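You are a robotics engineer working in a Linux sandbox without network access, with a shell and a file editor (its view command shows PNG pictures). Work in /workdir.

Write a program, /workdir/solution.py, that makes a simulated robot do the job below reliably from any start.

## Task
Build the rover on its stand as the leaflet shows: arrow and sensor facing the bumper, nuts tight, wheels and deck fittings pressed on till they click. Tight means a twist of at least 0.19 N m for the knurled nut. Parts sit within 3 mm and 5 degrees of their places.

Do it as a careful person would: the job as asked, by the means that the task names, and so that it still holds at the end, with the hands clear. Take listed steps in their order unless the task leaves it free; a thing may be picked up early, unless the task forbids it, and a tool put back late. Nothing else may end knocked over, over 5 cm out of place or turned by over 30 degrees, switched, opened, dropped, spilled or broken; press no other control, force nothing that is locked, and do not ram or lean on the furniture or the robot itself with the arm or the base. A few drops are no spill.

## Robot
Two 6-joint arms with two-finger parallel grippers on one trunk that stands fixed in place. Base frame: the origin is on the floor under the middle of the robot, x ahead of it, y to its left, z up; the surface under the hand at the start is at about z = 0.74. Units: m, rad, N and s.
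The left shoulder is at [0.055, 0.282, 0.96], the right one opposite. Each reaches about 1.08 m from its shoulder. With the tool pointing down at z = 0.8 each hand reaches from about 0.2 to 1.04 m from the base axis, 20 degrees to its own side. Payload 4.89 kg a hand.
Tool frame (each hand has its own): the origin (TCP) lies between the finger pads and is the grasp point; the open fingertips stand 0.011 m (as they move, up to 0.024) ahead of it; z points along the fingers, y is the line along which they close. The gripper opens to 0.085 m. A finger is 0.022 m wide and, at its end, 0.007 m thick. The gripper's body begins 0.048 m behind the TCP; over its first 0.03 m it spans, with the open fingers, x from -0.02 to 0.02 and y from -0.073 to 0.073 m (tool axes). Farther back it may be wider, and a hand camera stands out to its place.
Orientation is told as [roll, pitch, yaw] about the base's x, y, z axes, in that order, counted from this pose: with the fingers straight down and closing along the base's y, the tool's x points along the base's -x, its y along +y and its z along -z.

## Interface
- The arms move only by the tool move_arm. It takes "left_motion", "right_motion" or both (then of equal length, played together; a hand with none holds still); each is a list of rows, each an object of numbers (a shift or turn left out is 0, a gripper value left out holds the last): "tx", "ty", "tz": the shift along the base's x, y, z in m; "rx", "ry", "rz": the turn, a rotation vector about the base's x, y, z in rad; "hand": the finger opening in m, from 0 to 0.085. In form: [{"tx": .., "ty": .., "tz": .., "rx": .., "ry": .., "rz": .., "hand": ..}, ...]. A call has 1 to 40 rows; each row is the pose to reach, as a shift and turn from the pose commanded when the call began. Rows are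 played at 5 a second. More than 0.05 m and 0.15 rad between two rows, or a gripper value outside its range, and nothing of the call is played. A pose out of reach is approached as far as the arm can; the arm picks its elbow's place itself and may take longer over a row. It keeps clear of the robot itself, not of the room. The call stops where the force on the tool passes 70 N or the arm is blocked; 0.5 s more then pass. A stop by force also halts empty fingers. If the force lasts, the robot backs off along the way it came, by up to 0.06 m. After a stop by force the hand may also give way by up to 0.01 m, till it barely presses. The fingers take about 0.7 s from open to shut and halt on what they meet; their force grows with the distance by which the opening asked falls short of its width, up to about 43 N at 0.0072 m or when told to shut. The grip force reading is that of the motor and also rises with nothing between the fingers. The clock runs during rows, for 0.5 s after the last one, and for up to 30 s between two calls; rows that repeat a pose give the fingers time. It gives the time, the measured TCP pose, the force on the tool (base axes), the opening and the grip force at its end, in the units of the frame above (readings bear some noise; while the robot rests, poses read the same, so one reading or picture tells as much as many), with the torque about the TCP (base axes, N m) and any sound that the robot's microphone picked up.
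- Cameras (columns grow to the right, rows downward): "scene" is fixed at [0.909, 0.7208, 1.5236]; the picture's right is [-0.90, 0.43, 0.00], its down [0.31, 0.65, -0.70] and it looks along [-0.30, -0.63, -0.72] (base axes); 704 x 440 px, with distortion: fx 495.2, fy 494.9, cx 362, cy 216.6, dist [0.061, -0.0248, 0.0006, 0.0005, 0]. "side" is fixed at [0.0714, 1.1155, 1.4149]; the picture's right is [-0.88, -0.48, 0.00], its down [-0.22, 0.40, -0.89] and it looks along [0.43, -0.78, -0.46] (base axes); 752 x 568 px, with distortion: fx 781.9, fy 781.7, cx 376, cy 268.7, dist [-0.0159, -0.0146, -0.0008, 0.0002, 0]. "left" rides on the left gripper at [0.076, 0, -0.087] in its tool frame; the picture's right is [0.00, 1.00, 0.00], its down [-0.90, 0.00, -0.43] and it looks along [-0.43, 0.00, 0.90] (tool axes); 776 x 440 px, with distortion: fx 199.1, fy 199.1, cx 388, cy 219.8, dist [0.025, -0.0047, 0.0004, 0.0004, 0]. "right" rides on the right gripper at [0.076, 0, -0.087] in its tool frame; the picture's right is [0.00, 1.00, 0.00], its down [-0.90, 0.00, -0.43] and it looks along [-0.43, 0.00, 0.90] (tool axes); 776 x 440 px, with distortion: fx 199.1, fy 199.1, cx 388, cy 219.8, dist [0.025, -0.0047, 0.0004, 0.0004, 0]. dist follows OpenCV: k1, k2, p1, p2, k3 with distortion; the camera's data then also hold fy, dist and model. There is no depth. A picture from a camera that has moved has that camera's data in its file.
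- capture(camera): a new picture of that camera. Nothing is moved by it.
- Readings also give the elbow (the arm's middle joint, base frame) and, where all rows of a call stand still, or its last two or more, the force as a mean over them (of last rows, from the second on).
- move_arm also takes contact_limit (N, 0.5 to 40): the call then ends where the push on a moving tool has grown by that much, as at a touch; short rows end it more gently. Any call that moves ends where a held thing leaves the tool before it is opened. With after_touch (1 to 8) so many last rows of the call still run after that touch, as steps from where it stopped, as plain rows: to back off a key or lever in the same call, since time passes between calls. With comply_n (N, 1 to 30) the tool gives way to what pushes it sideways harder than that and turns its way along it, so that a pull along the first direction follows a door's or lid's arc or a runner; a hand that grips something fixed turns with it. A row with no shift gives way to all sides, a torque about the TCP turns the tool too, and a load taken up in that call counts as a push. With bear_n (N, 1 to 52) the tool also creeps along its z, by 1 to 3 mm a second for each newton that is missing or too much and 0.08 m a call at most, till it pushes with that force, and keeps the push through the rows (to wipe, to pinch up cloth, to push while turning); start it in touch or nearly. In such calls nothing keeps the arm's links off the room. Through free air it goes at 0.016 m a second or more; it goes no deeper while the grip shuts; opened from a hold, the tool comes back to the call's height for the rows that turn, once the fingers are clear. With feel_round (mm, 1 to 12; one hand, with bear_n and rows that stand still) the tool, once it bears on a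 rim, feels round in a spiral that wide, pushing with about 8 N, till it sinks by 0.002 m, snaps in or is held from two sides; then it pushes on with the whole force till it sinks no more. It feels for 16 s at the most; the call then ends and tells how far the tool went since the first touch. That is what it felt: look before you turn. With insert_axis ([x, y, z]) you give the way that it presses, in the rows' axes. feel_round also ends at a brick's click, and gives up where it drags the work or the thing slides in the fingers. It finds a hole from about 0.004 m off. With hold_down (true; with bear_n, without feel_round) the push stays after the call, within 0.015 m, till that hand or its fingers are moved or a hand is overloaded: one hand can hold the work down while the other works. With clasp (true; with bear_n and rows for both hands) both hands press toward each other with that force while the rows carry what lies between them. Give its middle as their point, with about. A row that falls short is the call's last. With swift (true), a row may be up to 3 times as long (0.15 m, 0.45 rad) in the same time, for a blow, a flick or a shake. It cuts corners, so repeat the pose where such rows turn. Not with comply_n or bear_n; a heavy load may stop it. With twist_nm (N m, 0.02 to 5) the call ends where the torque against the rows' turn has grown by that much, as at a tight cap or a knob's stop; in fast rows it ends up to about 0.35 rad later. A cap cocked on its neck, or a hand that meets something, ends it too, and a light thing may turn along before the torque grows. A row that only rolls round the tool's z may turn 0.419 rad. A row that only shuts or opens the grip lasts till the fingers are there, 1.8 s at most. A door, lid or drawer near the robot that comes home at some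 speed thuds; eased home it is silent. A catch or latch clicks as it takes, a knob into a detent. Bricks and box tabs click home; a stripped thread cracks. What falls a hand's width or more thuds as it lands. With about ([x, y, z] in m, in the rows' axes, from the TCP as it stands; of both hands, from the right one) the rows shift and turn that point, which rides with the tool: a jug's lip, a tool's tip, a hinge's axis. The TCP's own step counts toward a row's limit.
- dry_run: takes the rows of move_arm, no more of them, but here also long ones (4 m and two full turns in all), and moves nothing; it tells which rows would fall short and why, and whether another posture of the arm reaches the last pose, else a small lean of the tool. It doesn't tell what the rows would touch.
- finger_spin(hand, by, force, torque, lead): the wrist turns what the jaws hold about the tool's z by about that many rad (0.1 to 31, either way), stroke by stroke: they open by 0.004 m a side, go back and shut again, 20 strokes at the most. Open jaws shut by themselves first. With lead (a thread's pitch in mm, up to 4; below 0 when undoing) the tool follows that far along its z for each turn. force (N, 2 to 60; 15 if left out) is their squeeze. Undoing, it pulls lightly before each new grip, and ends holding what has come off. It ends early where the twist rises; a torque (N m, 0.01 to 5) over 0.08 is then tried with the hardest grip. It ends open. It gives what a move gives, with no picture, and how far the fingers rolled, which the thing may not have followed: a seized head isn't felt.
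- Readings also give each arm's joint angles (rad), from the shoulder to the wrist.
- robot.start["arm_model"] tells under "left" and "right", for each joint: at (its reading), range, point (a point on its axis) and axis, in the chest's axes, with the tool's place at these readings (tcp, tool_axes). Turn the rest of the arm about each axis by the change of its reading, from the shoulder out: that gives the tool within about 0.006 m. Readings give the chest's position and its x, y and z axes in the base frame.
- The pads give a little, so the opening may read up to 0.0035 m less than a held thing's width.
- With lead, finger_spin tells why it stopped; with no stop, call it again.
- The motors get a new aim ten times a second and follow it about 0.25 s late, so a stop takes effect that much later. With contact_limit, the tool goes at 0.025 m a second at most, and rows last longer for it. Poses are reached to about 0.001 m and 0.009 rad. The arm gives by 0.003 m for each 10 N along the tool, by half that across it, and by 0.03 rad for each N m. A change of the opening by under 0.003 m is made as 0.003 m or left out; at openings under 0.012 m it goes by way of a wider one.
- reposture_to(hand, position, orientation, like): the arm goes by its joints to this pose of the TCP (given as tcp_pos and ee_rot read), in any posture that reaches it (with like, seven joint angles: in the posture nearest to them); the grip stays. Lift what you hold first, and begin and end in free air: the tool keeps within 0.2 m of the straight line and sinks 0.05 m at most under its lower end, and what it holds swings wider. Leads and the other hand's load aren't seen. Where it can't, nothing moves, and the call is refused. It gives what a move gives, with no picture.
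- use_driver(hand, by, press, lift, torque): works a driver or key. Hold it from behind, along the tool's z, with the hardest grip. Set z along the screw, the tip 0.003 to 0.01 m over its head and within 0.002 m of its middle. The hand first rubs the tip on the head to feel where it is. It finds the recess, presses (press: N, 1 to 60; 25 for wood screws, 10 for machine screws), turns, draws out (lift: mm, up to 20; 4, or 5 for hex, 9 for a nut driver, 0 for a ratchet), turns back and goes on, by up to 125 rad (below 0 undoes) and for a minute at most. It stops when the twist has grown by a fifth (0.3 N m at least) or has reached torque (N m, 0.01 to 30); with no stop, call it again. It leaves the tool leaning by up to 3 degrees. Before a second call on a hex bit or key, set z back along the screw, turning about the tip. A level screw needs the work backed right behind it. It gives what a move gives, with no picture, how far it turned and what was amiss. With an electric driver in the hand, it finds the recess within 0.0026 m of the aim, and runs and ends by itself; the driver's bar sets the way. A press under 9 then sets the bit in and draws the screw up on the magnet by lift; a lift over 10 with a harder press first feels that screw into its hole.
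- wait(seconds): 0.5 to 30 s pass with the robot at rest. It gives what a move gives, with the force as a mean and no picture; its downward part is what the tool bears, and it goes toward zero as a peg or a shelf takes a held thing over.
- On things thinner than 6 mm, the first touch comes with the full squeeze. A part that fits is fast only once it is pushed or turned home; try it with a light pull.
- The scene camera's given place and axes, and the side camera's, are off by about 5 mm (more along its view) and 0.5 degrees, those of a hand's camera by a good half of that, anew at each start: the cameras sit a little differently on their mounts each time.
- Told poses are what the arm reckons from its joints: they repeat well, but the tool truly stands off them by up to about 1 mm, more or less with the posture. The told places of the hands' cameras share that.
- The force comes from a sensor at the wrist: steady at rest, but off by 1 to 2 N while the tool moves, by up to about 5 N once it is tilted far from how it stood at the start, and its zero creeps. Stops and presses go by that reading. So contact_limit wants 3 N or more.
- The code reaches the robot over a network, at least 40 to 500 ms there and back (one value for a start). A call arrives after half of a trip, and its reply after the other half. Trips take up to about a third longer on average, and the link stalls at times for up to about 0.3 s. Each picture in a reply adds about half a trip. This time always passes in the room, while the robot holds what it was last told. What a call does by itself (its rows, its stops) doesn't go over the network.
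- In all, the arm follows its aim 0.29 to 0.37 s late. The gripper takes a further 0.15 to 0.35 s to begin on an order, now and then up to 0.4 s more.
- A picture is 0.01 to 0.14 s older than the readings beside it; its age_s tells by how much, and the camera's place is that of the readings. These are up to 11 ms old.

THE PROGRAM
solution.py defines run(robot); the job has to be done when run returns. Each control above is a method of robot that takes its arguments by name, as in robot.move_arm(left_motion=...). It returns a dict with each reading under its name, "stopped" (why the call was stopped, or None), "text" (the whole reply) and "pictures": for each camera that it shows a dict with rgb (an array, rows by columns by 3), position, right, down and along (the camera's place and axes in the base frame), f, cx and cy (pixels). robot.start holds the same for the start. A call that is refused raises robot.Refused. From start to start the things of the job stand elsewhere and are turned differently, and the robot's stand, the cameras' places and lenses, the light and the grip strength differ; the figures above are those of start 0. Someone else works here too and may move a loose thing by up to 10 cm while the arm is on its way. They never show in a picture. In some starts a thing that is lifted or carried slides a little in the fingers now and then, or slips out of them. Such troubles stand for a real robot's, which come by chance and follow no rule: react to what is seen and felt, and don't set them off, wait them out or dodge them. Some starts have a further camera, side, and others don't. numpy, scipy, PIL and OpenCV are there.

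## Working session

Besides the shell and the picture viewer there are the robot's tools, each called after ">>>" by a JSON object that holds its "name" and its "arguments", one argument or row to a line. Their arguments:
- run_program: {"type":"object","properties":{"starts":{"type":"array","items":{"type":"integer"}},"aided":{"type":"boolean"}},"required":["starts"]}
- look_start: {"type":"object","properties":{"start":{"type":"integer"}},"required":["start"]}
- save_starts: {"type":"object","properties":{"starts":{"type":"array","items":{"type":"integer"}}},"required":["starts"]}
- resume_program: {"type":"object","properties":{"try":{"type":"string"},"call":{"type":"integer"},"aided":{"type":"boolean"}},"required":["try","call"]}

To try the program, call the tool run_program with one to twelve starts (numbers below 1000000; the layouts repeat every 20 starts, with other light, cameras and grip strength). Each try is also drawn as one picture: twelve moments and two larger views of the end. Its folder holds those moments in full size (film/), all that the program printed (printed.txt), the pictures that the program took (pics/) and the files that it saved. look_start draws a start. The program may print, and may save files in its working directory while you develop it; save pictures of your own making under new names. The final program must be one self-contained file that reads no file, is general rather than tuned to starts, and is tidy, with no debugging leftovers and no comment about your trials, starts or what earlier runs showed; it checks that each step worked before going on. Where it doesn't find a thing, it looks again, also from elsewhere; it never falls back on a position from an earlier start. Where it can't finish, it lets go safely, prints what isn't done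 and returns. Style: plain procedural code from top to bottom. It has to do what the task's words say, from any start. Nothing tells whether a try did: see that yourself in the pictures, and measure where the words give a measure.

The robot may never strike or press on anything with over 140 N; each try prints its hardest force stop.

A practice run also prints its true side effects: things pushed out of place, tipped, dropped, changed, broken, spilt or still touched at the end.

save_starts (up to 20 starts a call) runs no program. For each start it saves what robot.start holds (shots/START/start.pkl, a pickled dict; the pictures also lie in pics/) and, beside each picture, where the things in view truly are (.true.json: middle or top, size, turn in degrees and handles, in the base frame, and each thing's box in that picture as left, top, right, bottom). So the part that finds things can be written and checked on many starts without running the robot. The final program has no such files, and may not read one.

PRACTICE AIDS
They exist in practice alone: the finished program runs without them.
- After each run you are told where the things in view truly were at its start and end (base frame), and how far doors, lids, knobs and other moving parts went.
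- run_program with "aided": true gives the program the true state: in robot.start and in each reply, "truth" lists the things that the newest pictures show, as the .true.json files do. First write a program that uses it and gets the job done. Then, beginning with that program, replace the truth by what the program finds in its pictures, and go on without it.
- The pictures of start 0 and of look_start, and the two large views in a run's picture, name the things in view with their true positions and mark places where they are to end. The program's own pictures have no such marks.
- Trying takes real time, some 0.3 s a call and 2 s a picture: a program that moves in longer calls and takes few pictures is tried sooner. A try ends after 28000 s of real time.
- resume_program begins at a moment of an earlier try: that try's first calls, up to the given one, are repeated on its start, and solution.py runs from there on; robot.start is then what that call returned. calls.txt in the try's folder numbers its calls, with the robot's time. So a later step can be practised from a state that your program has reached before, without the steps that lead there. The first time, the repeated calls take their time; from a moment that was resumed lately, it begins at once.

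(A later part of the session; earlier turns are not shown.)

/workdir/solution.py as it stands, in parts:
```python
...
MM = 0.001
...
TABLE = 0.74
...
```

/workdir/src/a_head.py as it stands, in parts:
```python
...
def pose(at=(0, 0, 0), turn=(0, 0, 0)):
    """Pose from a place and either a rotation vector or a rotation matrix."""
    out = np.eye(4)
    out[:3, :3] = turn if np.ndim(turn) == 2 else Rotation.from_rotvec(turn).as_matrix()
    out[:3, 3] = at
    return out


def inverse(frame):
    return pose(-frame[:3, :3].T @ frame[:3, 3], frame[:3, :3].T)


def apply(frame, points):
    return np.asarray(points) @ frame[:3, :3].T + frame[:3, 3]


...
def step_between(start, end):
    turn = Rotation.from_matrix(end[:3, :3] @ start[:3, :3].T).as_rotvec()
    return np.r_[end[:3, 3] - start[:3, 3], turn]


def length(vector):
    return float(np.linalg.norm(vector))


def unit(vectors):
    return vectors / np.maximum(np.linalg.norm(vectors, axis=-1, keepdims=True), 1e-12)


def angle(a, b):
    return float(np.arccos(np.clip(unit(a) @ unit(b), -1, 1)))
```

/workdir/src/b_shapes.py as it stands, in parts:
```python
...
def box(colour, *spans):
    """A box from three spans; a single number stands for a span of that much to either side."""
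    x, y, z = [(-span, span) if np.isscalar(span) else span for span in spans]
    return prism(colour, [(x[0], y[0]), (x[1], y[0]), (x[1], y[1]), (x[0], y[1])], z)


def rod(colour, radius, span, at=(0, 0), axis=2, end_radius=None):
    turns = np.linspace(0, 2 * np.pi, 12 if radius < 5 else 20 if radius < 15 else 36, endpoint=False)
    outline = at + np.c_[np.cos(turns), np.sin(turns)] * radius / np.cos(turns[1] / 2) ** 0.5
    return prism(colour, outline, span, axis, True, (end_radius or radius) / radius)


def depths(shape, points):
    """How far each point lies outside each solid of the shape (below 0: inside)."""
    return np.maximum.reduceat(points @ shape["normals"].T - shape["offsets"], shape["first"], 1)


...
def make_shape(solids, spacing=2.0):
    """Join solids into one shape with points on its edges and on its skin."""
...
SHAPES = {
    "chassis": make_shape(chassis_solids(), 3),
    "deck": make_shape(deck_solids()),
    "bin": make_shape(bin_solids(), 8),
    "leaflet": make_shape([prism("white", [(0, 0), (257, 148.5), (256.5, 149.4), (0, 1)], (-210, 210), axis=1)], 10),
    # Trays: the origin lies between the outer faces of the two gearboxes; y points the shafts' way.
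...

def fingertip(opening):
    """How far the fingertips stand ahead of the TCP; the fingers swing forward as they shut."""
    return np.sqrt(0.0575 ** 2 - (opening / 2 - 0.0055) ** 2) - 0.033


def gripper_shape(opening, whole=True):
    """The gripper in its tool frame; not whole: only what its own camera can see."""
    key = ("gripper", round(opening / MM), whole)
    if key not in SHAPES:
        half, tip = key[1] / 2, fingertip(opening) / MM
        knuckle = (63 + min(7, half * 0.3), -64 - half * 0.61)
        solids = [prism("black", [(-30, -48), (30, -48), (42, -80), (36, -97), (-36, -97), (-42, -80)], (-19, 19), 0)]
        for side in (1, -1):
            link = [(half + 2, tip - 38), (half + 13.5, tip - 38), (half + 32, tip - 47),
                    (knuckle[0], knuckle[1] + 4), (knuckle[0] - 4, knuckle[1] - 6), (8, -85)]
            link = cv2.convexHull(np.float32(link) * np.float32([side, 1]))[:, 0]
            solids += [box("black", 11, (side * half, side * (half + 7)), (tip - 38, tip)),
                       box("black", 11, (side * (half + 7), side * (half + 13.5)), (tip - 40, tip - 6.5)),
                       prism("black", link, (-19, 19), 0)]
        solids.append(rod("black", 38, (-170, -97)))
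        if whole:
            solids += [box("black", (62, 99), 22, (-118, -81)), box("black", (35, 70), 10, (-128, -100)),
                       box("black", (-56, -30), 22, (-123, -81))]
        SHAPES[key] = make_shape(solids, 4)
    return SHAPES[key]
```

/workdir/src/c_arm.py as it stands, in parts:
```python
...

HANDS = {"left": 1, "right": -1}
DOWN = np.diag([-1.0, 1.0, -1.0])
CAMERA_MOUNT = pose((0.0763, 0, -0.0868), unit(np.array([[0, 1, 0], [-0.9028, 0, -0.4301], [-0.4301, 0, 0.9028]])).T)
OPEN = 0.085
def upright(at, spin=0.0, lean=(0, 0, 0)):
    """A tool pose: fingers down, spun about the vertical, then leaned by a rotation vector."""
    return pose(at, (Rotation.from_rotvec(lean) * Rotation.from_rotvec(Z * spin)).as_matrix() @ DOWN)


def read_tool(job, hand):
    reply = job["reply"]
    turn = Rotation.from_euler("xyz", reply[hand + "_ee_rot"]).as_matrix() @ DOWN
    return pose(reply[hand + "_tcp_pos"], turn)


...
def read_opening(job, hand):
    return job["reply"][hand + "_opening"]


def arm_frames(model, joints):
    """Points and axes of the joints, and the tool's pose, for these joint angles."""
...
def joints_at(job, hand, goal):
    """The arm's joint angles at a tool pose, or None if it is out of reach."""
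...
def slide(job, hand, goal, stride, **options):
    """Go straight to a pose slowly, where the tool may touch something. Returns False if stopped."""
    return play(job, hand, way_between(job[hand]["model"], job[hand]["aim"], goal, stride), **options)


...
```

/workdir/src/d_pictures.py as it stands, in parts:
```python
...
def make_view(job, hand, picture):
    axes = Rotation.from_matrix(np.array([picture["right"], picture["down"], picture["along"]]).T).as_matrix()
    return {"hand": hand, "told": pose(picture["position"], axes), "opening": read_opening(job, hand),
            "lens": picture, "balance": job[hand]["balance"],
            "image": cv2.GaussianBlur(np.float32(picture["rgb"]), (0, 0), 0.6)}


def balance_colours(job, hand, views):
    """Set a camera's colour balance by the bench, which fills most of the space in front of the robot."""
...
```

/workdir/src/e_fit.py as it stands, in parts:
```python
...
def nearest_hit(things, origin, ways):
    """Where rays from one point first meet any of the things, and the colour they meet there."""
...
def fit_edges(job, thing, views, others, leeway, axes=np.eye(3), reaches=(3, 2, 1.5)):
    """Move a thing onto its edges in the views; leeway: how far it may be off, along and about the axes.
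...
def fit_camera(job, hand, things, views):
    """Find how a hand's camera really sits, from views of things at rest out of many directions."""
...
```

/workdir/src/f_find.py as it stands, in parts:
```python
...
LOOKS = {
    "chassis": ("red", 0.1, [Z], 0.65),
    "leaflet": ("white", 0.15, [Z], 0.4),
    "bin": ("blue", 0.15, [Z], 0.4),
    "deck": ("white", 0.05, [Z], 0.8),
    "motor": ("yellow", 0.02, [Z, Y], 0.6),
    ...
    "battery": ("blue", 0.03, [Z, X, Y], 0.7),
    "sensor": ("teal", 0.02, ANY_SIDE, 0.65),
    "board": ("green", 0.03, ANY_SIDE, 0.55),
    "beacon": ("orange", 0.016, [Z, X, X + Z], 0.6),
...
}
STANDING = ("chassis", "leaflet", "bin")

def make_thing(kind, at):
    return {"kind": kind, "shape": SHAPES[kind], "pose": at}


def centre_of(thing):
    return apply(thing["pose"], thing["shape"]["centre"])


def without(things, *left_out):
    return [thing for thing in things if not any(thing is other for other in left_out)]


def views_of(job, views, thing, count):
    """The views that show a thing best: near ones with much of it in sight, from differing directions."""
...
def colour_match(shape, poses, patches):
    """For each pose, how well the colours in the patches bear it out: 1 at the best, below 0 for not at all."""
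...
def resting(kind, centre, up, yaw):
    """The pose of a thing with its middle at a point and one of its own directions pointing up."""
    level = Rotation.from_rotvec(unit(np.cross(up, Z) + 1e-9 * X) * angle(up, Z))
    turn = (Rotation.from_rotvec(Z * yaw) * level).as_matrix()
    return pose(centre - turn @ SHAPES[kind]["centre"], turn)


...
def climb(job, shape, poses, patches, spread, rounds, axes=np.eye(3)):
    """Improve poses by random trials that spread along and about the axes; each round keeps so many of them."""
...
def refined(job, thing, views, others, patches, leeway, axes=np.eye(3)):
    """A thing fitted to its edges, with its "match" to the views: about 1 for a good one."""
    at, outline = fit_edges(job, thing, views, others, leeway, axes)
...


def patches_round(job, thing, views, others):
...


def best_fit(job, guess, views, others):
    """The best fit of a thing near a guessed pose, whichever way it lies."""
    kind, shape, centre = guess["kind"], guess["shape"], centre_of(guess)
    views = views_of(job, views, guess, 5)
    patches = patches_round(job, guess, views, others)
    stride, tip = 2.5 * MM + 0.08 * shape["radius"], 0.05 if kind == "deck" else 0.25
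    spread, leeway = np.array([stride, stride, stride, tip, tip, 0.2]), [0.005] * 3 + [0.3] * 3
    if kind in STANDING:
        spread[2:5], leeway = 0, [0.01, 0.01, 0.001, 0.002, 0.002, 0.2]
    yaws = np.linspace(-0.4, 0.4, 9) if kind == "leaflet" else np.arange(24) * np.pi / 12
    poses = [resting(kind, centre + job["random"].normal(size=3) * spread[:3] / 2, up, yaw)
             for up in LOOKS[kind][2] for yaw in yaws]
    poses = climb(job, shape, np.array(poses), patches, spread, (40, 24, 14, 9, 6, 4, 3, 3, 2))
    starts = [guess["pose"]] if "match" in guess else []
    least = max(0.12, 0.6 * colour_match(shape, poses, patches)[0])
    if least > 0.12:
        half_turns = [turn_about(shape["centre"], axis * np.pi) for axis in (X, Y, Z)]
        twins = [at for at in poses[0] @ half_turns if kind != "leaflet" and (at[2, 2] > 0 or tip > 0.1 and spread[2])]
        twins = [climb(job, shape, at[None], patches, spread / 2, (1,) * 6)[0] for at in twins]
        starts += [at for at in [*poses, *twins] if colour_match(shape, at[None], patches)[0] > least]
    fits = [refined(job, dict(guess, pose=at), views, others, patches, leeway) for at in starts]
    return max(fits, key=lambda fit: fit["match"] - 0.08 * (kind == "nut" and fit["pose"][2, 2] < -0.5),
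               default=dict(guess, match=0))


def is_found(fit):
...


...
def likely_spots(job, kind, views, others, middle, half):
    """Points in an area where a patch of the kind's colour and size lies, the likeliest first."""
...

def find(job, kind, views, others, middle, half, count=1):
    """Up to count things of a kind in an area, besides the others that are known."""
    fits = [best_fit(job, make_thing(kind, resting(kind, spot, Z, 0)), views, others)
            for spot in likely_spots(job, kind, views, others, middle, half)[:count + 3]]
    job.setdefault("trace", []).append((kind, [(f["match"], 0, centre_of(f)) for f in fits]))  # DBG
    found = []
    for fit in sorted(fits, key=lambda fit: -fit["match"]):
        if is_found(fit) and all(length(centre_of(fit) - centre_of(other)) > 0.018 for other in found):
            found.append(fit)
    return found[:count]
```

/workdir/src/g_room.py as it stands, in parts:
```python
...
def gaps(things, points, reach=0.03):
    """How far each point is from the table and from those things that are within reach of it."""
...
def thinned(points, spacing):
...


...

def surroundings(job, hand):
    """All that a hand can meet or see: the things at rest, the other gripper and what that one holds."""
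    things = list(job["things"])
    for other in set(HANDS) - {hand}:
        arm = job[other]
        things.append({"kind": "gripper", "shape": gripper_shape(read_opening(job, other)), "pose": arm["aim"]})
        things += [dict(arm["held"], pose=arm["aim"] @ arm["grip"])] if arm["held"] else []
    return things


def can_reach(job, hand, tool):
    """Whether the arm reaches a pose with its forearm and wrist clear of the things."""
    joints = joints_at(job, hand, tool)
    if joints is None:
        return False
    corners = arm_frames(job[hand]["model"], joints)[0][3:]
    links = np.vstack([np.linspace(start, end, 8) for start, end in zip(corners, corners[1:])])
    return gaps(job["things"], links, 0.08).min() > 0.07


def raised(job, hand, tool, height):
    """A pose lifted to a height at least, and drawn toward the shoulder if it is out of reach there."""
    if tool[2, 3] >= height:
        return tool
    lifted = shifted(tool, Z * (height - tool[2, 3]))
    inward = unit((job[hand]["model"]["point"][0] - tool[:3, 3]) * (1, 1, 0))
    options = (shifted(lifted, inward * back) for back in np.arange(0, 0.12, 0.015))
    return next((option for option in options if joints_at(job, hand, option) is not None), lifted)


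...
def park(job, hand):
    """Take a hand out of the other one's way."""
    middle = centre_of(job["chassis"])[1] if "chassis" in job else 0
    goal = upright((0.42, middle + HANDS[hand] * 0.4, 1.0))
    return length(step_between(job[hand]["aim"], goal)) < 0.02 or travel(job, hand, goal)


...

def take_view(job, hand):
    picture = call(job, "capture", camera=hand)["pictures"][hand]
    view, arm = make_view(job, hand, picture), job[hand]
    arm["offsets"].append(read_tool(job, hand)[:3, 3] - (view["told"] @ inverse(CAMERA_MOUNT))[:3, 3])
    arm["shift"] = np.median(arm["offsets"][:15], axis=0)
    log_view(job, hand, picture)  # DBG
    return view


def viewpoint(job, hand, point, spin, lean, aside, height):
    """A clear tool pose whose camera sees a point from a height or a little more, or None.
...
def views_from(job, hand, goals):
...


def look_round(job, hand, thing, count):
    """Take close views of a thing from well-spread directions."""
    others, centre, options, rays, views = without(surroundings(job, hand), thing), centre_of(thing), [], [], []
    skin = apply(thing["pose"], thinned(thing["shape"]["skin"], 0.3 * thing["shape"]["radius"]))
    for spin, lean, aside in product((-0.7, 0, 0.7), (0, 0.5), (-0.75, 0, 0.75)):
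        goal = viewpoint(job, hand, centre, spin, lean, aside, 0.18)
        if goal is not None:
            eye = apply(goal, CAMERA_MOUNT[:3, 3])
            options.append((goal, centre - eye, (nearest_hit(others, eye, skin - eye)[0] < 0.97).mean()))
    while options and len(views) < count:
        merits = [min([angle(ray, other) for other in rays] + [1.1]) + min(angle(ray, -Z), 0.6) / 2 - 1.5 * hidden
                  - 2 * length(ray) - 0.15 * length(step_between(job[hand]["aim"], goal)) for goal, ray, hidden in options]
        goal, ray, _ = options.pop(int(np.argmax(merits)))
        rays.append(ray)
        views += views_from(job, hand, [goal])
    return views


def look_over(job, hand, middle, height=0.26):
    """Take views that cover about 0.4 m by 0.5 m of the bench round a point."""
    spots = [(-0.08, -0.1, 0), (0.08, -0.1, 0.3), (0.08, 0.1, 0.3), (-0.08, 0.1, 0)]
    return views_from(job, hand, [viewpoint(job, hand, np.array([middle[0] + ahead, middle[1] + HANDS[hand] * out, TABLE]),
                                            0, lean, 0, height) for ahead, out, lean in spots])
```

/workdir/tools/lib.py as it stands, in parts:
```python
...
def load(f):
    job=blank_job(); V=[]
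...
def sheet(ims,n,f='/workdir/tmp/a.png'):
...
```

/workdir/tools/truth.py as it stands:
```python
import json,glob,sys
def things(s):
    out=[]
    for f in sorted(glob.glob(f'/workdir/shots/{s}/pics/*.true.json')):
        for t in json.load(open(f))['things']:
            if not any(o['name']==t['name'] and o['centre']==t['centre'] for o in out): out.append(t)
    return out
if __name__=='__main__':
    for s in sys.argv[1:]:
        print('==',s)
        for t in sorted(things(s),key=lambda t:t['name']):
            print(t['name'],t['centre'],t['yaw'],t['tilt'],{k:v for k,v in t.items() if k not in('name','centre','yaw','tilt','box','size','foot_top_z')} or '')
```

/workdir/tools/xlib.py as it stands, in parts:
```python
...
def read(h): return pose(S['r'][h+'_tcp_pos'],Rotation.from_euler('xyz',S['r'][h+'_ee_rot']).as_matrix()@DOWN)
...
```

```bash
cd /workdir; cat runs/009_start6/printed.txt | cut -c1-260 | head -70; cat tmp/x5.py; head -5 runs/009_start6/calls.txt; tail -3 runs/009_start6/calls.txt; ls -la --time-style=full-iso runs/012_start*/printed.txt runs/012_start*/solution.py
```

```text
on t 567.6 at [596.18 211.93 790.11] [ 0.18  0.13 -0.1  -6.99  4.01 -3.22] F [0.4, 0.3, -0.9] M [-0.05, 0.04, 0.01] w 0.0555 34.0 | 
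on t 581.6 at [596.44  65.34 789.22] [-0.36 -0.76  0.21  0.    2.   -1.8 ] F [0.0, -0.8, -1.0] M [0.11, -0.03, 0.01] w 0.0555 33.4 | 
1 [(array([597.3, 210.7, 790.8]), [-0.3, 3.9, -0.9]), (array([596.3,  68.3, 790.9]), [0.2, -1.2, -0.5])] []
0 [(array([597. , 210.5, 790.9]), [-0.3, 7.1, -0.6]), (array([596. ,  69.4, 791. ]), [0.7, -1.1, -0.7])] []
-1 [(array([597.2, 210.4, 790.9]), [-1.3, 9.7, -0.1]), (array([595.9,  69.6, 791.1]), [0.7, -3.5, -0.5])] []
-2 [(array([597.2, 210.4, 791. ]), [-1.0, 9.9, -0.4]), (array([596.3,  69.7, 791.1]), [-1.0, -5.4, -0.1])] []
-3 [(array([597.1, 210.2, 791.1]), [-0.3, 13.4, -0.3]), (array([596.5,  69.7, 791.1]), [-0.9, -8.3, 0.5])] []
-4 [(array([597.3, 210.1, 791.1]), [-0.9, 16.2, 0.1]), (array([596.5,  69.8, 791.2]), [-0.8, -11.0, 0.9])] []
-5 [(array([597.4, 210. , 791.2]), [-2.1, 19.0, 0.5]), (array([596.5,  69.9, 791.2]), [-0.6, -13.4, 1.0])] []
-6 [(array([596.9, 209.2, 791.7]), [-1.5, 19.9, 0.9]), (array([596.9,  69.9, 790.9]), [-1.5, -17.2, 1.8])] ['heard: snap']
-7 [(array([596.9, 209.2, 791.6]), [-1.4, 23.4, 2.6]), (array([596.9,  70.8, 791.1]), [-2.6, -18.0, 3.0])] ['heard: snap']
-8 [(array([597. , 209.1, 791.7]), [-2.6, 25.8, 2.9]), (array([597. ,  70.9, 791.2]), [-1.9, -20.7, 2.4])] []
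  T top deck [0.65, 0.139, 0.796] -90.0 0
  T rover wheel [0.597, 0.209, 0.779] -162.0 89
  T rover wheel [0.674, 0.397, 0.777] -174.0 90
  T rover wheel [0.597, 0.07, 0.779] -10.0 90
  T rover wheel [0.706, -0.14, 0.777] 180.0 90
pull t 591.1 at [595.94 207.27 790.97]  F [-1.0, 10.0, 3.9] M [0.1, 0.05, 0.12] w 0.0555 33.7 | 
pull t 591.1 at [596.94  66.74 789.52]  F [2.1, 4.6, -1.9] M [0.11, -0.01, 0.03] w 0.0555 33.1 | 
{} t 598.0 at [674.24 389.07 908.17] [  0.34  -7.93  -0.64 -20.88  -2.2    0.08] F [-0.7, 0.5, -1.0] M [-0.06, -0.11, 0.03] w 0.0756 0.2 | 
{} t 599.2 at [673.54 388.37 808.27] [ -0.36  -8.63  -0.54 -18.58  -4.97   0.11] F [0.0, 0.5, -0.6] M [-0.06, 0.01, 0.04] w 0.0756 0.1 | 
on t 610.2 at [702.46 211.05 790.1 ] [-0.54 -0.75 -0.11 -1.    2.    3.8 ] F [-2.2, 0.2, -0.8] M [-0.06, -0.01, 0.02] w 0.0555 33.8 | 
on t 622.0 at [704.31  65.45 789.46] [ 0.51 -0.65  0.44 -2.   -0.    3.2 ] F [0.4, -2.4, 1.7] M [0.15, 0.04, 0.02] w 0.0561 34.2 | 
1 [(array([703. , 210.9, 790.4]), [-3.2, 3.9, -0.1]), (array([704.3,  68.4, 790.8]), [0.2, -2.7, 1.8])] []
0 [(array([703. , 209.9, 790.4]), [-1.9, 4.6, -0.5]), (array([704.3,  68.7, 790.8]), [0.5, -4.2, 2.0])] []
-1 [(array([703.1, 209.8, 790.4]), [-3.4, 5.6, -0.3]), (array([704.2,  68.7, 790.9]), [0.7, -6.7, 2.0])] []
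-2 [(array([703.1, 209.7, 790.5]), [-2.4, 9.1, -0.3]), (array([704.5,  68.9, 790.9]), [-0.8, -10.6, 2.5])] []
-3 [(array([703.1, 209.6, 790.6]), [-3.5, 11.7, 0.1]), (array([704.1,  69.1, 791.2]), [-0.6, -13.3, 2.7])] []
-4 [(array([703.2, 209.5, 790.6]), [-4.5, 14.2, 0.4]), (array([704.1,  69.1, 791.2]), [-0.5, -13.3, 2.6])] []
-5 [(array([703.2, 209.5, 790.7]), [-3.2, 17.3, 0.5]), (array([704.4,  69.2, 791.2]), [-2.1, -16.7, 3.5])] []
-6 [(array([703.3, 209.5, 790.7]), [-4.3, 19.8, 0.8]), (array([704.4,  69.3, 791.2]), [-2.0, -19.2, 3.9])] []
-7 [(array([703.3, 209.3, 790.9]), [-2.1, 21.0, 0.4]), (array([704.4,  70.2, 791.5]), [-1.6, -19.3, 4.3])] ['heard: snap']
-8 [(array([702.9, 208.3, 790.8]), [-3.8, 21.7, 2.4]), (array([704.4,  70.2, 791.5]), [-1.4, -21.9, 4.3])] ['heard: snap']
  T top deck [0.65, 0.138, 0.796] -89.0 0
  T rover wheel [0.597, 0.208, 0.779] -180.0 90
  T rover wheel [0.703, 0.208, 0.78] -168.0 89
  T rover wheel [0.597, 0.068, 0.779] 1.0 90
  T rover wheel [0.704, 0.07, 0.779] -171.0 90
pull t 631.6 at [703.16 207.47 790.09]  F [-3.5, 6.3, 1.0] M [0.06, 0.04, 0.02] w 0.0555 34.1 | 
pull t 631.6 at [703.51  66.35 789.66]  F [1.7, 2.9, 1.0] M [0.14, 0.06, -0.05] w 0.0561 33.6 | 
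def both(TL,TR,row=0.045,dry=False,**kw):
    D={h:step_between(S[h],T) for h,T in(('left',TL),('right',TR))}
    n=max(int(max(length(d[:3])/row,length(d[3:])/0.14))+1 for d in D.values())
    m={h+'_motion':[dict(zip(['tx','ty','tz','rx','ry','rz'],map(float,d*(i+1)/n))) for i in range(n)] for h,d in D.items()}
    if dry: r=S['robot'].dry_run(**m); print(r); return
    S['r']=S['robot'].move_arm(**m,**kw); S['left'],S['right']=TL,TR
def run(robot):
    init(robot); C=np.array([649.5,139.3,765]); off=np.array([0.8,-0.7,-1.2])
    go('right',up(S['right'],80)); go('right',top((500,-300,1000)))
    for k,x in enumerate((-53.5,53.5)):
        P={}
        for h,s,c,y in (('left',1,((588.4,387.9,776.9),(673.9,397,776.9))[k],6),('right',-1,((619.4,-140.3,775.7),(706,-140.5,775.6))[k],0)):
            G=top(np.array(c)+[0,0,-8+tip(56)],y-90*s); go(h,up(G,120),0.075); go(h,up(G,20)); cap(h); go(h,G); grip(h,0); go(h,up(G,80)); cap(h,'wheel')
            P[h]=top(C+(off if s<0 else 0)+[x,s*69.5,13.3-8+tip(56)],-90*s)
            go(h,shifted(P[h],(0,s*0.025,0.08))); go(h,shifted(P[h],(0,s*0.02,0))); cap(h,'wheel')
            go(h,shifted(P[h],(0,s*0.003,0)),row=0.002); say(h,'on',S[h])
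        for d in range(1,-9,-1):
            both(shifted(P['left'],(0,d*MM,0)),shifted(P['right'],(0,-d*MM,0))); r=S['r']
            print(d,[(np.array(r[h+'_tcp_pos'])*1000,r[h+'_force']) for h in P],[l for l in r['text'].split('\n') if not l.startswith(('t:','left','right','chest'))])
            if abs(r['left_force'][1])>38: break
        truth('rover wheel','top deck'); cap('left','wheel')
        both(shifted(P['left'],(0,0.004,0)),shifted(P['right'],(0,-0.004,0))); say('left','pull'); say('right','pull')
        both(shifted(P['left'],(0,0.0,0)),shifted(P['right'],(0,-0.0,0)))
        for h,s in (('left',1),('right',-1)): grip(h,0.07)
        both(shifted(P['left'],(0,0.0,0.1)),shifted(P['right'],(0,-0.0,0.1)))
        both(shifted(P['left'],(0,0.1,0.12)),shifted(P['right'],(0,-0.1,0.12)))
    save()
1 1.1 s wait
2 1.2 s capture
3 1.3 s capture
4 3.0 s move_arm
5 4.2 s move_arm
290 635.3 s move_arm
291 636.6 s move_arm
292 637.8 s move_arm
-rw-r--r-- 1 agent agent     0 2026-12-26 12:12:07.252882526 +0000 runs/012_start1/printed.txt
-rw-r--r-- 1 agent agent 22380 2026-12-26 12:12:06.864760632 +0000 runs/012_start1/solution.py
-rw-r--r-- 1 agent agent   142 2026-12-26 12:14:32.110191144 +0000 runs/012_start15/printed.txt
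-rw-r--r-- 1 agent agent 22380 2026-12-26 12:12:06.493305212 +0000 runs/012_start15/solution.py
-rw-r--r-- 1 agent agent     0 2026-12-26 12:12:07.398197643 +0000 runs/012_start4/printed.txt
-rw-r--r-- 1 agent agent 22380 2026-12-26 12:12:07.057436188 +0000 runs/012_start4/solution.py
-rw-r--r-- 1 agent agent     0 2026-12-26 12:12:06.685369967 +0000 runs/012_start8/printed.txt
-rw-r--r-- 1 agent agent 22380 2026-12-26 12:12:06.243899832 +0000 runs/012_start8/solution.py
-rw-r--r-- 1 agent agent   154 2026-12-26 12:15:27.842188641 +0000 runs/012_start9/printed.txt
-rw-r--r-- 1 agent agent 22380 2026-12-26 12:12:36.962460000 +0000 runs/012_start9/solution.py
```

```bash
cd /workdir; df -h . | tail -1; du -sh runs/012_start1 runs/012_start1/*; ls runs/012_start1/pics | head -20; ls runs/012_start1/pics | wc -l; cat runs/012_start1/pics/$(ls runs/012_start1/pics | grep json | tail -1) | head -50; nproc; free -g
cat > tmp/v2.py <<'E'
exec(open('/workdir/tools/lib.py').read())
job,V=load('runs/012_start4/log.pkl')
print([(i,v['hand'],v['tag']) for i,v in enumerate(V)])
ims=[cv2.resize(V[i]['lens']['rgb'][::-1,::-1].copy(),None,fx=1.25,fy=1.25,interpolation=cv2.INTER_CUBIC) for i in (17,23,27,31)]
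sheet(ims,2)
for tag,h,r,p in pickle.load(open('runs/012_start4/log.pkl','rb'))[::3]:
    job['reply']=r; v=make_view(job,h,p); print(h,tag,step_between(v['told']@inverse(CAMERA_MOUNT),read_tool(job,h))*1000)
E
python3 tmp/v2.py
```

```text
/dev/vda        252G  2.6G   79G   4% /
79M	runs/012_start1
000_left.json
000_left.png
000_right.json
000_right.png
000_scene.json
000_scene.png
000_side.json
000_side.png
001_left.json
001_left.png
002_right.json
002_right.png
005_right.json
005_right.png
008_right.json
008_right.png
010_right.json
010_right.png
012_right.json
012_right.png
110
{"position": [0.6234, 0.2518, 0.9394], "right": [-0.7832, 0.6216, -0.0047], "down": [0.3863, 0.4928, 0.7797], "along": [0.487, 0.6089, -0.6262], "f": 199.1, "cx": 388.0, "cy": 219.8, "fy": 199.1, "dist": [0.025, -0.0047, 0.0004, 0.0004, 0], "model": "radial", "age_s": 0.018}2
               total        used        free      shared  buff/cache   available
Mem:               3           0           3           0           0           3
Swap:              0           0           0
[(0, 'left', 'start'), (1, 'right', 'start'), (2, 'right', 'high'), (3, 'right', 'high'), (4, 'right', 'high'), (5, 'right', 'high'), (6, 'left', 'high'), (7, 'left', 'high'), (8, 'left', 'high'), (9, 'left', 'high'), (10, 'right', 'chassis'), (11, 'right', 'chassis'), (12, 'right', 'chassis'), (13, 'right', 'chassis'), (14, 'right', 'chassis'), (15, 'right', 'chassis'), (16, 'right', 'mid'), (17, 'right', 'mid'), (18, 'right', 'mid'), (19, 'right', 'mid'), (20, 'right', 'knurled nut'), (21, 'right', 'knurled nut'), (22, 'right', 'knurled nut'), (23, 'right', 'knurled nut'), (24, 'right', 'knurled nut'), (25, 'right', 'knurled nut'), (26, 'right', 'controller board'), (27, 'right', 'controller board'), (28, 'right', 'controller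 board'), (29, 'right', 'range sensor'), (30, 'right', 'range sensor'), (31, 'right', 'range sensor'), (32, 'right', 'signal beacon'), (33, 'right', 'signal beacon'), (34, 'right', 'signal beacon'), (35, 'right', 'stub antenna'), (36, 'right', 'stub antenna'), (37, 'right', 'stub antenna'), (38, 'left', 'chassis'), (39, 'left', 'chassis'), (40, 'left', 'chassis'), (41, 'left', 'chassis'), (42, 'left', 'chassis'), (43, 'left', 'chassis'), (44, 'left', 'mid'), (45, 'left', 'mid'), (46, 'left', 'mid'), (47, 'left', 'mid'), (48, 'left', 'battery pack'), (49, 'left', 'battery pack'), (50, 'left', 'battery pack')]
left start [ 0.75  1.04  0.16  1.72  0.58 -0.13]
right high [-0.64  1.21  1.75  1.03  1.33 -1.03]
left high [ 0.39  0.36  0.29 -0.09  2.09 -2.09]
left high [ 0.06  0.98 -0.41  0.88 -1.27  0.04]
right chassis [-0.93  0.71  1.31  0.29 -0.15 -2.48]
right chassis [-1.02  0.9   0.9   1.98 -0.18 -1.66]
right mid [-0.79  0.51  1.13  2.09  0.25 -1.62]
right knurled nut [-0.37  0.54  0.95  1.2   1.93  0.25]
right knurled nut [-0.99  1.27  0.77 -0.02 -0.53 -0.74]
right controller board [-0.68  0.66  1.41  0.72  0.56  0.15]
right range sensor [-0.38  1.08  1.56  1.53  1.18 -0.7 ]
right signal beacon [-0.75  0.83  1.38  0.88  0.91 -1.59]
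right stub antenna [-0.41  1.    1.3   1.63  1.35 -2.06]
left chassis [ 0.54  0.9  -0.09  1.64  1.06 -0.09]
left chassis [ 0.37  0.19 -0.25  0.73  0.5   0.03]
left mid [ 0.37  0.24  0.56  1.09  2.24 -1.1 ]
left battery pack [ 0.19  0.41 -0.15  1.48 -0.08 -1.79]
```

View /workdir/tmp/a.png

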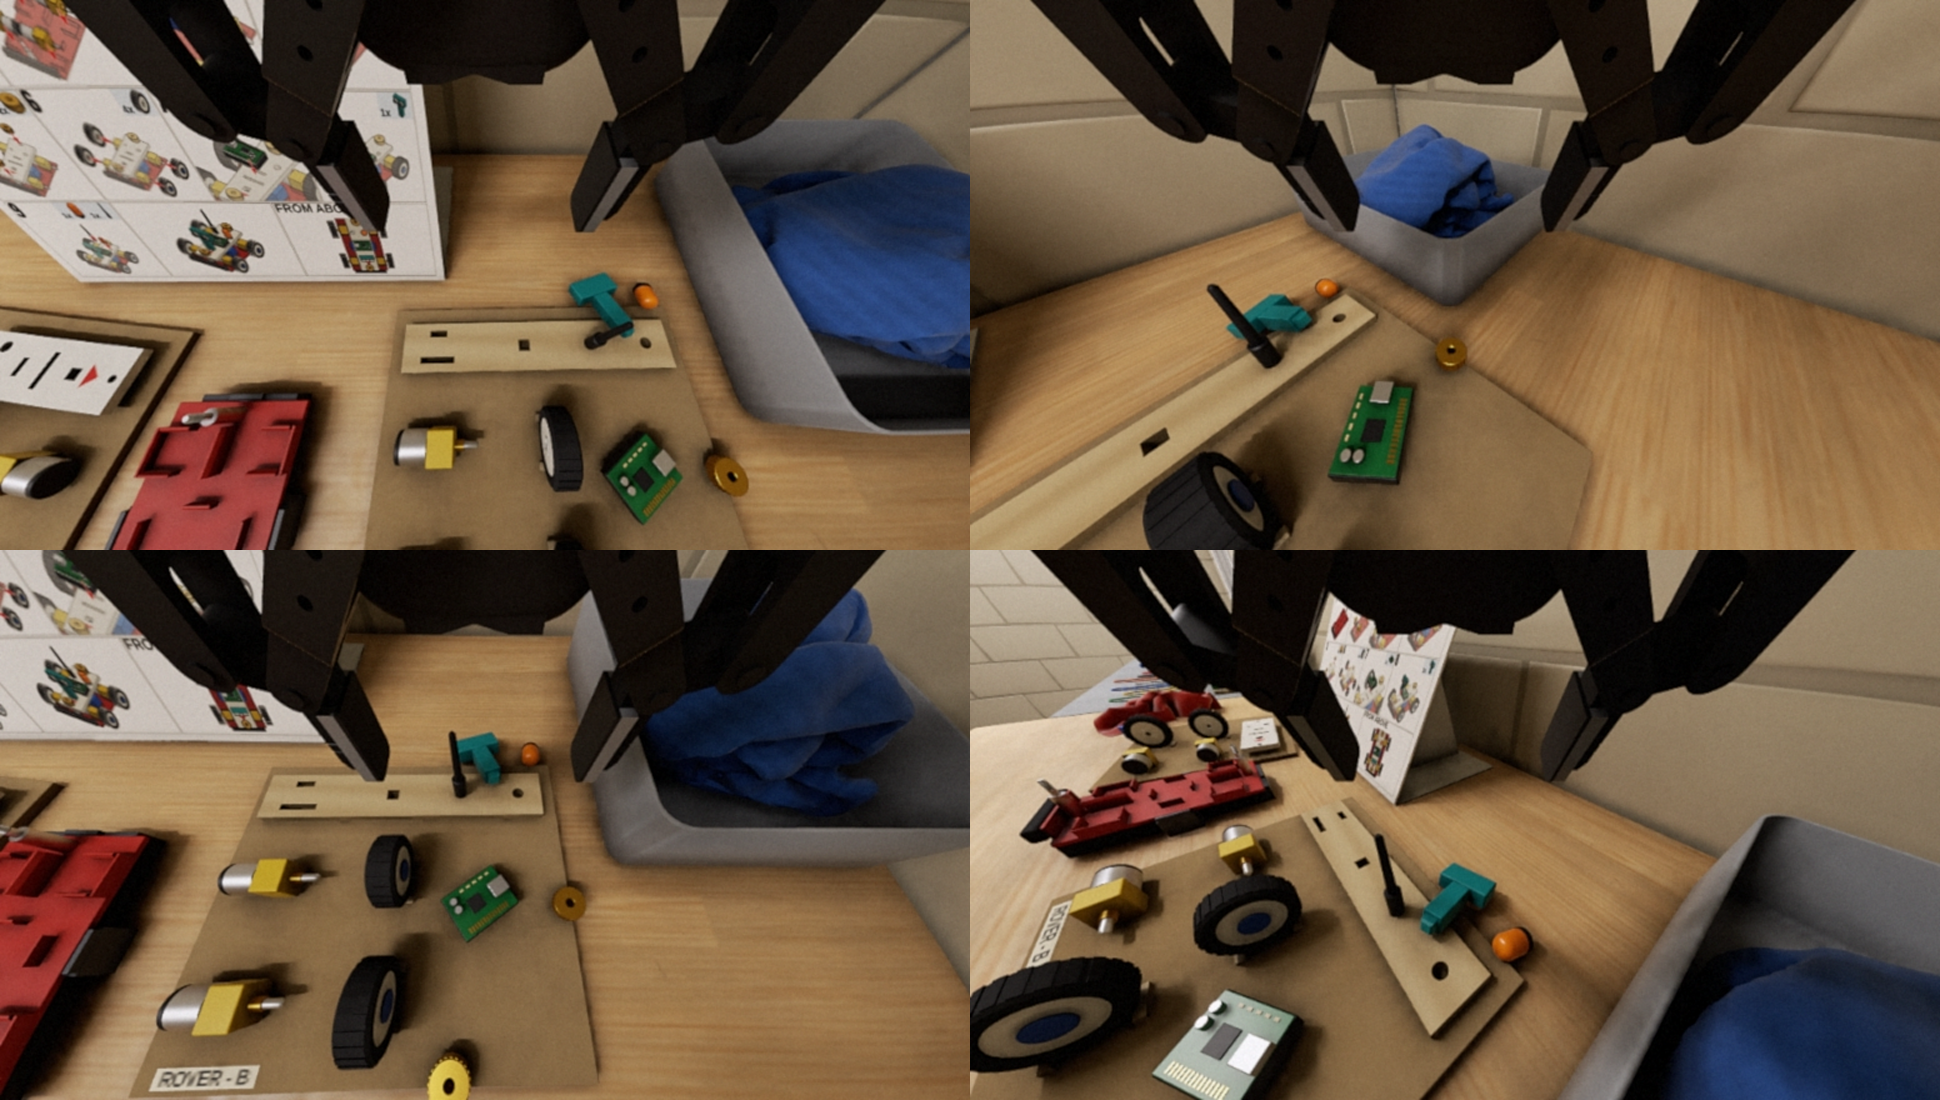

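```bash
cd /workdir; cp -r src tmp/src_old; python3 - <<'E'
import re
def sub(f,a,b,n=1):
    s=open(f).read(); assert s.count(a)>=1,(f,a); open(f,'w').write(s.replace(a,b) if n==0 else s.replace(a,b,n))
# shapes
sub('src/b_shapes.py','''def depths(shape, points):''','''def placed(part, frame):
    """A solid carried into another frame."""
    normals = part["normals"] @ frame[:3, :3].T
    return dict(part, normals=normals, offsets=part["offsets"] + normals @ frame[:3, 3],
                **{key: apply(frame, part[key]) for key in ("corners", "starts", "ends")})


def depths(shape, points):''')
sub('src/b_shapes.py','''    "leaflet": make''','''    # In the bin's frame: the walls beside and behind it.
    "walls": make_shape([box("floor", (-900, 300), (-250, -124), (0, 900)),
                         box("floor", (200, 300), (-250, 1200), (0, 900))], 200),
    "leaflet": make''')
sub('src/b_shapes.py','''                       box("black", (-56, -30), 22, (-123, -81))]''','''                       box("black", (-56, -30), 22, (-123, -81)), rod("black", 42, (-240, -170))]''')
sub('src/b_shapes.py','''def fingertip(opening):''','''# The turns that leave a part looking the same: their axis and their number.
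SYMMETRY = {"motor": (Y, 4), "battery": (Z, 2), "wheel": (Y, 360), "nut": (Z, 360), "antenna": (Z, 360), "beacon": (Z, 360)}


def twins(kind, at):
    """All the poses in which a part looks as it does in this one."""
    axis, count = SYMMETRY.get(kind, (Z, 1))
    return at @ np.array([pose(turn=axis * 2 * np.pi * number / count) for number in range(count)])


def nearest_twin(kind, at, like):
    options = twins(kind, at)
    return options[np.argmax((options[:, :3, :3] * like[:3, :3]).sum((1, 2)))]


def fingertip(opening):''')
sub('src/b_shapes.py','''}


# The turns''','''}

# The turns''')
# arm
sub('src/c_arm.py','''HANDS = {"left": 1, "right": -1}
''','''HANDS = {"left": 1, "right": -1}
OTHER = {"left": "right", "right": "left"}
''')
# find
sub('src/f_find.py','''    "chassis": ("red", 0.1, [Z], 0.65),
''','''    "chassis": ("red", 0.1, [Z], 0.65),
    "rover": ("red", 0.1, [Z], 0.65),
''')
sub('src/f_find.py','STANDING = ("chassis", "leaflet", "bin")','STANDING = ("chassis", "rover", "leaflet", "bin")')
sub('src/f_find.py','ANY_SIDE, 0.65),','ANY_SIDE, 0.55),')
s=open('src/f_find.py').read(); i=s.index('def find(job')
s=s[:i]+'''def find(job, kind, views, others, middle, half, count=1):
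    """Up to count things of a kind in an area, besides the others that are known; the surest first."""
    found, misses, apart = [], 0, max(0.7 * SHAPES[kind]["radius"], 0.02)

    def is_new(point):
        return all(length((point - centre_of(thing))[:2]) > apart for thing in found)

    for spot in filter(is_new, likely_spots(job, kind, views, others, middle, half)):
        fit = best_fit(job, make_thing(kind, resting(kind, spot, Z, 0)), views, others)
        if is_found(fit) and is_new(centre_of(fit)):
            found.append(fit)
        else:
            misses += 1
        if misses > count + 3 or sum(thing["match"] > LOOKS[kind][3] + 0.25 for thing in found) >= count:
            break
    return sorted(found, key=lambda thing: -thing["match"])[:count]


'''
s=s.replace('''    fits = [refined(job, dict(guess, pose=at), views, others, patches, leeway) for at in starts]
''','''    if kind == "battery":
        starts = [at if at[2, 2] > 0 else at @ pose(turn=Y * np.pi) for at in starts]
    fits = [refined(job, dict(guess, pose=at), views, others, patches, leeway) for at in starts]
''')
s=s.replace('''        twins = [at for at in poses[0] @ half_turns if kind != "leaflet" and (at[2, 2] > 0 or tip > 0.1 and spread[2])]
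        twins = [climb(job, shape, at[None], patches, spread / 2, (1,) * 6)[0] for at in twins]
        starts += [at for at in [*poses, *twins] if''','''        turned = [at for at in poses[0] @ half_turns if kind != "leaflet" and (at[2, 2] > 0 or tip > 0.1 and spread[2])]
        turned = [climb(job, shape, at[None], patches, spread / 2, (1,) * 6)[0] for at in turned]
        starts += [at for at in [*poses, *turned] if''')
open('src/f_find.py','w').write(s)
# room
s=open('src/g_room.py').read()
i=s.index('def surroundings'); j=s.index('def raised')
s=s[:i]+'''def surroundings(job, hand):
    """All that a hand can meet or see: the things at rest, the other gripper and what that one holds."""
    arm = job[OTHER[hand]]
    things = job["things"] + [{"shape": gripper_shape(read_opening(job, OTHER[hand])), "pose": arm["aim"]}]
    if arm["held"]:
        arm["held"]["pose"] = arm["aim"] @ arm["grip"]
        things.append(arm["held"])
    return things


def link_points(model, joints):
    """Points along the forearm and the wrist."""
    corners = arm_frames(model, np.array(joints))[0][3:]
    return np.vstack([np.linspace(start, end, 8) for start, end in zip(corners, corners[1:])])


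def can_reach(job, hand, tool):
    """Whether the arm reaches a pose with its forearm and wrist clear of the things and of the other arm."""
    joints = joints_at(job, hand, tool)
    if joints is None:
        return False
    links = link_points(job[hand]["model"], joints)
    other_links = link_points(job[OTHER[hand]]["model"], job["reply"][OTHER[hand] + "_joint angles"])
    return gaps(job["things"], links, 0.08).min() > 0.07 and np.linalg.norm(links[:, None] - other_links, axis=2).min() > 0.18


'''+s[j:]
s=s.replace('''    log_view(job, hand, picture)  # DBG
''','')
s=s.replace('''    middle = centre_of(job["chassis"])[1] if "chassis" in job else 0
    goal = upright((0.42, middle + HANDS[hand] * 0.4, 1.0))
''','''    middle = centre_of(job["chassis"])[1] if job["chassis"] else 0
    goal = upright((0.45, middle + HANDS[hand] * 0.37, 1.0))
''')
i=s.index('def look_round'); j=s.index('def look_over')
s=s[:i]+'''def look_round(job, hand, thing, count, stances=FROM_ABOVE, rays=()):
    """Take close views of a thing from directions that differ from one another and from the given rays."""
    others, centre, options, rays, views = without(surroundings(job, hand), thing), centre_of(thing), [], list(rays), []
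    skin = apply(thing["pose"], thinned(thing["shape"]["skin"], 0.3 * thing["shape"]["radius"]))
    for spin, lean, aside, height in stances:
        goal = viewpoint(job, hand, centre, -HANDS[hand] * spin, lean, aside, height)
        if goal is not None:
            eye = apply(goal, CAMERA_MOUNT[:3, 3])
            options.append((goal, centre - eye, (nearest_hit(others, eye, skin - eye)[0] < 0.97).mean()))
    while options and len(views) < count:
        merits = [min([angle(ray, other) for other in rays] + [1.1]) + min(angle(ray, -Z), 0.6) / 2 - 1.5 * hidden
                  - 2 * length(ray) - 0.15 * length(step_between(job[hand]["aim"], goal)) for goal, ray, hidden in options]
        goal, ray, _ = options.pop(int(np.argmax(merits)))
        rays.append(ray)
        views += views_from(job, hand, [goal])
    return views


'''+s[j:]
s=s.replace('''def take_view(job, hand):''','''# Stances for looking: spin toward the other hand's side, lean, aside and height, as in viewpoint().
FROM_ABOVE = list(product((-0.7, 0, 0.7), (0, 0.5), (-0.75, 0, 0.75), (0.18,)))
FROM_THE_SIDE = list(product((0.4, 0.8, 1.2, 1.6, 2.0), (0.8, 1.0), (0,), (0.13,)))


def take_view(job, hand):''')
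s=s.replace('''np.median(arm["offsets"][:15], axis=0)''','''np.mean(arm["offsets"][:15], axis=0)''')
open('src/g_room.py','w').write(s)
E
cat > src/h_survey.py <<'E'
# ---------------------------------------------------------------- knowing where everything is

PART_COUNTS = {"deck": 1, "motor": 4, "wheel": 4, "battery": 1, "sensor": 1, "board": 1, "beacon": 1, "nut": 2, "antenna": 1}
ANTENNA_SOCKET = pose(np.array([-125.5, 135.6, 9.4]) * MM)
TRAY_TOP = TABLE + 8.7 * MM
BENCH_HALF = (0.32, 0.58)


def hand_for(job, point):
    return "left" if point[1] > centre_of(job["chassis"])[1] else "right"


def mounted_parts(job):
    return [step["part"] for step in job["steps"] if step["part"]]


def loose_parts(job, *kinds):
    return [thing for thing in without(job["things"], *mounted_parts(job)) if thing["kind"] in (kinds or PART_COUNTS)]


def find_chassis(job):
    """Look over the bench from high up, and from farther out if that is not enough. Returns the views."""
    views = []
    for ahead, spin in ((0.52, 0), (0.66, 0.5), (0.42, -0.5)):
        for hand, side in HANDS.items():
            views += views_from(job, hand, [upright((ahead + more, side * out, 1.07), side * spin, -Y * lean)
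                                            for more, out, lean in ((0, 0.14, 0), (0.08, 0.14, 0.3), (0, 0.36, 0))])
            balance_colours(job, hand, [view for view in views if view["hand"] == hand])
        job["things"] = find(job, "chassis", views, [], (0.7, 0), (0.35, 0.5))
        if job["things"]:
            job["chassis"] = job["things"][0]
            break
    return views


def find_furniture(job, views):
    """Find what the arms must keep clear of: the leaflet, the bin and the walls by it."""
    for kind, hand, offset, half in (("leaflet", "left", (0.3, 0, 0), (0.15, 0.25)), ("bin", "right", (0.2, -0.5, 0), (0.25, 0.25))):
        middle = centre_of(job["chassis"]) + offset
        for height in (0.33, 0.38):
            views = views + views_from(job, hand, [viewpoint(job, hand, middle, HANDS[hand] * spin, 0.6, 0, height)
                                                   for spin in ((-0.6, -0.1) if hand == "left" else (0.1, 0.6))])
            found = find(job, kind, views, job["things"], middle, half)
            if found:
                walls = [make_thing("walls", pose(found[0]["pose"][:3, 3]))] if kind == "bin" else []
                job["things"] += found + walls
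                break
        park(job, hand)


def fit_cameras(job, views):
    for hand in HANDS:
        near = [part for part in loose_parts(job) if hand_for(job, centre_of(part)) == hand]
        fit_camera(job, hand, [job["chassis"]] + near, [view for view in views if view["hand"] == hand])


def add_trays(job):
    """Each tray is known by the two motors or the two wheels that stand side by side on it."""
    for hand, side in HANDS.items():
        for kind, inset in (("motor", 0), ("wheel", 0.0855)):
            pair = sorted((part["pose"][:3, 3] for part in loose_parts(job, kind) if hand_for(job, centre_of(part)) == hand),
                          key=lambda point: side * point[0])
            if len(pair) == 2 and abs(length(pair[1] - pair[0]) - 0.0855) < 0.005:
                across = unit((pair[1] - pair[0]) * (1, 1, 0))
                axes = np.c_[across, np.cross(Z, across), Z]
                at = (pair[0] + pair[1]) / 2 - axes[:, 1] * inset
                job["things"].append(make_thing(hand + " tray", pose((at[0], at[1], TRAY_TOP), axes)))
                break


def add_parts(job, views, kinds):
    for kind in kinds:
        missing = PART_COUNTS[kind] - len(loose_parts(job, kind))
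        if missing:
            job["things"] += find(job, kind, views, job["things"], centre_of(job["chassis"]), BENCH_HALF, missing)


def survey(job):
    """Find the chassis, the furniture and the parts, and how the hands' cameras sit."""
    high_views = find_chassis(job)
    if not job["chassis"]:
        return False
    find_furniture(job, high_views)
    middle, views = centre_of(job["chassis"]), []
    for hand, side in HANDS.items():
        stances = ((-1.5, 0), (-1, 0.55), (0, 0), (0, 0.55), (1, 0.55), (1.5, 0))
        own = views_from(job, hand, [viewpoint(job, hand, middle, side * spin, lean, 0, 0.2) for spin, lean in stances])
        job["chassis"].update(best_fit(job, job["chassis"], own, []))
        fit_camera(job, hand, [job["chassis"]], own)
        views += own + look_over(job, hand, middle + (0.06, side * 0.3, 0))
        park(job, hand)
    for _ in range(2):
        add_parts(job, views + high_views, ("deck", "motor", "wheel"))
        fit_cameras(job, views)
    add_trays(job)
    for tray in loose_parts(job, "right tray"):
        antenna = best_fit(job, dict(make_thing("antenna", tray["pose"] @ ANTENNA_SOCKET), match=0), views, job["things"])
        job["things"] += [antenna] if is_found(antenna) else []
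    add_parts(job, views + high_views, PART_COUNTS)
    return True


def whole_rover(job):
    """The chassis and the parts on it as one thing."""
    pieces, to_chassis = [job["chassis"]] + mounted_parts(job), inverse(job["chassis"]["pose"])
    SHAPES["rover"] = make_shape([placed(part, to_chassis @ piece["pose"])
                                  for piece in pieces for part in piece["shape"]["solids"]], 4)
    return make_thing("rover", job["chassis"]["pose"]), pieces


def follow_rover(job, views, extras=(), search=False):
    """Bring the rover's pose up to date, as its stand may slide. Returns whether the views bear it out."""
    rover, pieces = whole_rover(job)
    others = without(job["things"], *pieces) + list(extras)
    if search:
        rover = next(iter(find(job, "rover", views, others, centre_of(rover), (0.2, 0.2))), rover)
    at, outline = fit_edges(job, rover, views, others, (0.003, 0.003, 0.0005, 0.002, 0.002, 0.03), reaches=(5, 3, 1.5))
    if outline > 0.4:
        motion = at @ inverse(job["chassis"]["pose"])
        for piece in pieces:
            piece["pose"] = motion @ piece["pose"]
    return outline > 0.4


def refit(job, thing, views, thorough=True):
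    """Fit a known thing to new views. Returns whether it is still about there."""
    others, views = without(job["things"], thing), views_of(job, views, thing, 5)
    if thorough:
        fit = best_fit(job, thing, views, others)
    else:
        fit = refined(job, thing, views, others, patches_round(job, thing, views, others), [0.002] * 3 + [0.1] * 3)
    if is_found(fit):
        thing.update(fit)
    return is_found(fit)


def seems_gone(job, thing, views):
    """Whether the views show bare bench where a thing should be."""
    patches = patches_round(job, thing, views, without(job["things"], thing))
    return colour_match(thing["shape"], thing["pose"][None], patches)[0] < -0.05


def forget(job, part):
    job["things"] = without(job["things"], part)
    job["last seen"][part["kind"]] = centre_of(part)


def examine(job, hand, part):
    """Look closely at a loose part and its neighbours. Returns the views, or nothing if it is not there."""
    park(job, OTHER[hand])
    views = look_round(job, hand, part, 3)
    for other in without(loose_parts(job), part):
        if length(centre_of(other) - centre_of(part)) < 0.14 and not refit(job, other, views, thorough=False):
            if seems_gone(job, other, views) and not refit(job, other, views):
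                forget(job, other)
                job["things"] += find(job, other["kind"], views, job["things"], centre_of(other), (0.13, 0.13))
    if refit(job, part, views):
        return views
    forget(job, part)
    return []


def locate(job, kind, seat):
    """The loose part of a kind that lies nearest to a seat, with close views of it.

    If none is known, it is looked for where one was last seen and then all over the bench.
    """
    middle = centre_of(job["chassis"])
    areas = [middle + (ahead, side * out, 0) for ahead, out in ((0.05, 0.3), (0, 0.02), (-0.2, 0.25)) for side in (-1, 1)]
    areas = [None, None] + areas
    for area in areas[:1] + [job["last seen"].get(kind)] + areas[2:]:
        while loose_parts(job, kind):
            part = min(loose_parts(job, kind), key=lambda part: length(centre_of(part) - seat[:3, 3]))
            views = examine(job, hand_for(job, centre_of(part)), part)
            if views:
                return part, views
    return None, []


E
```

```text
(no output)
```

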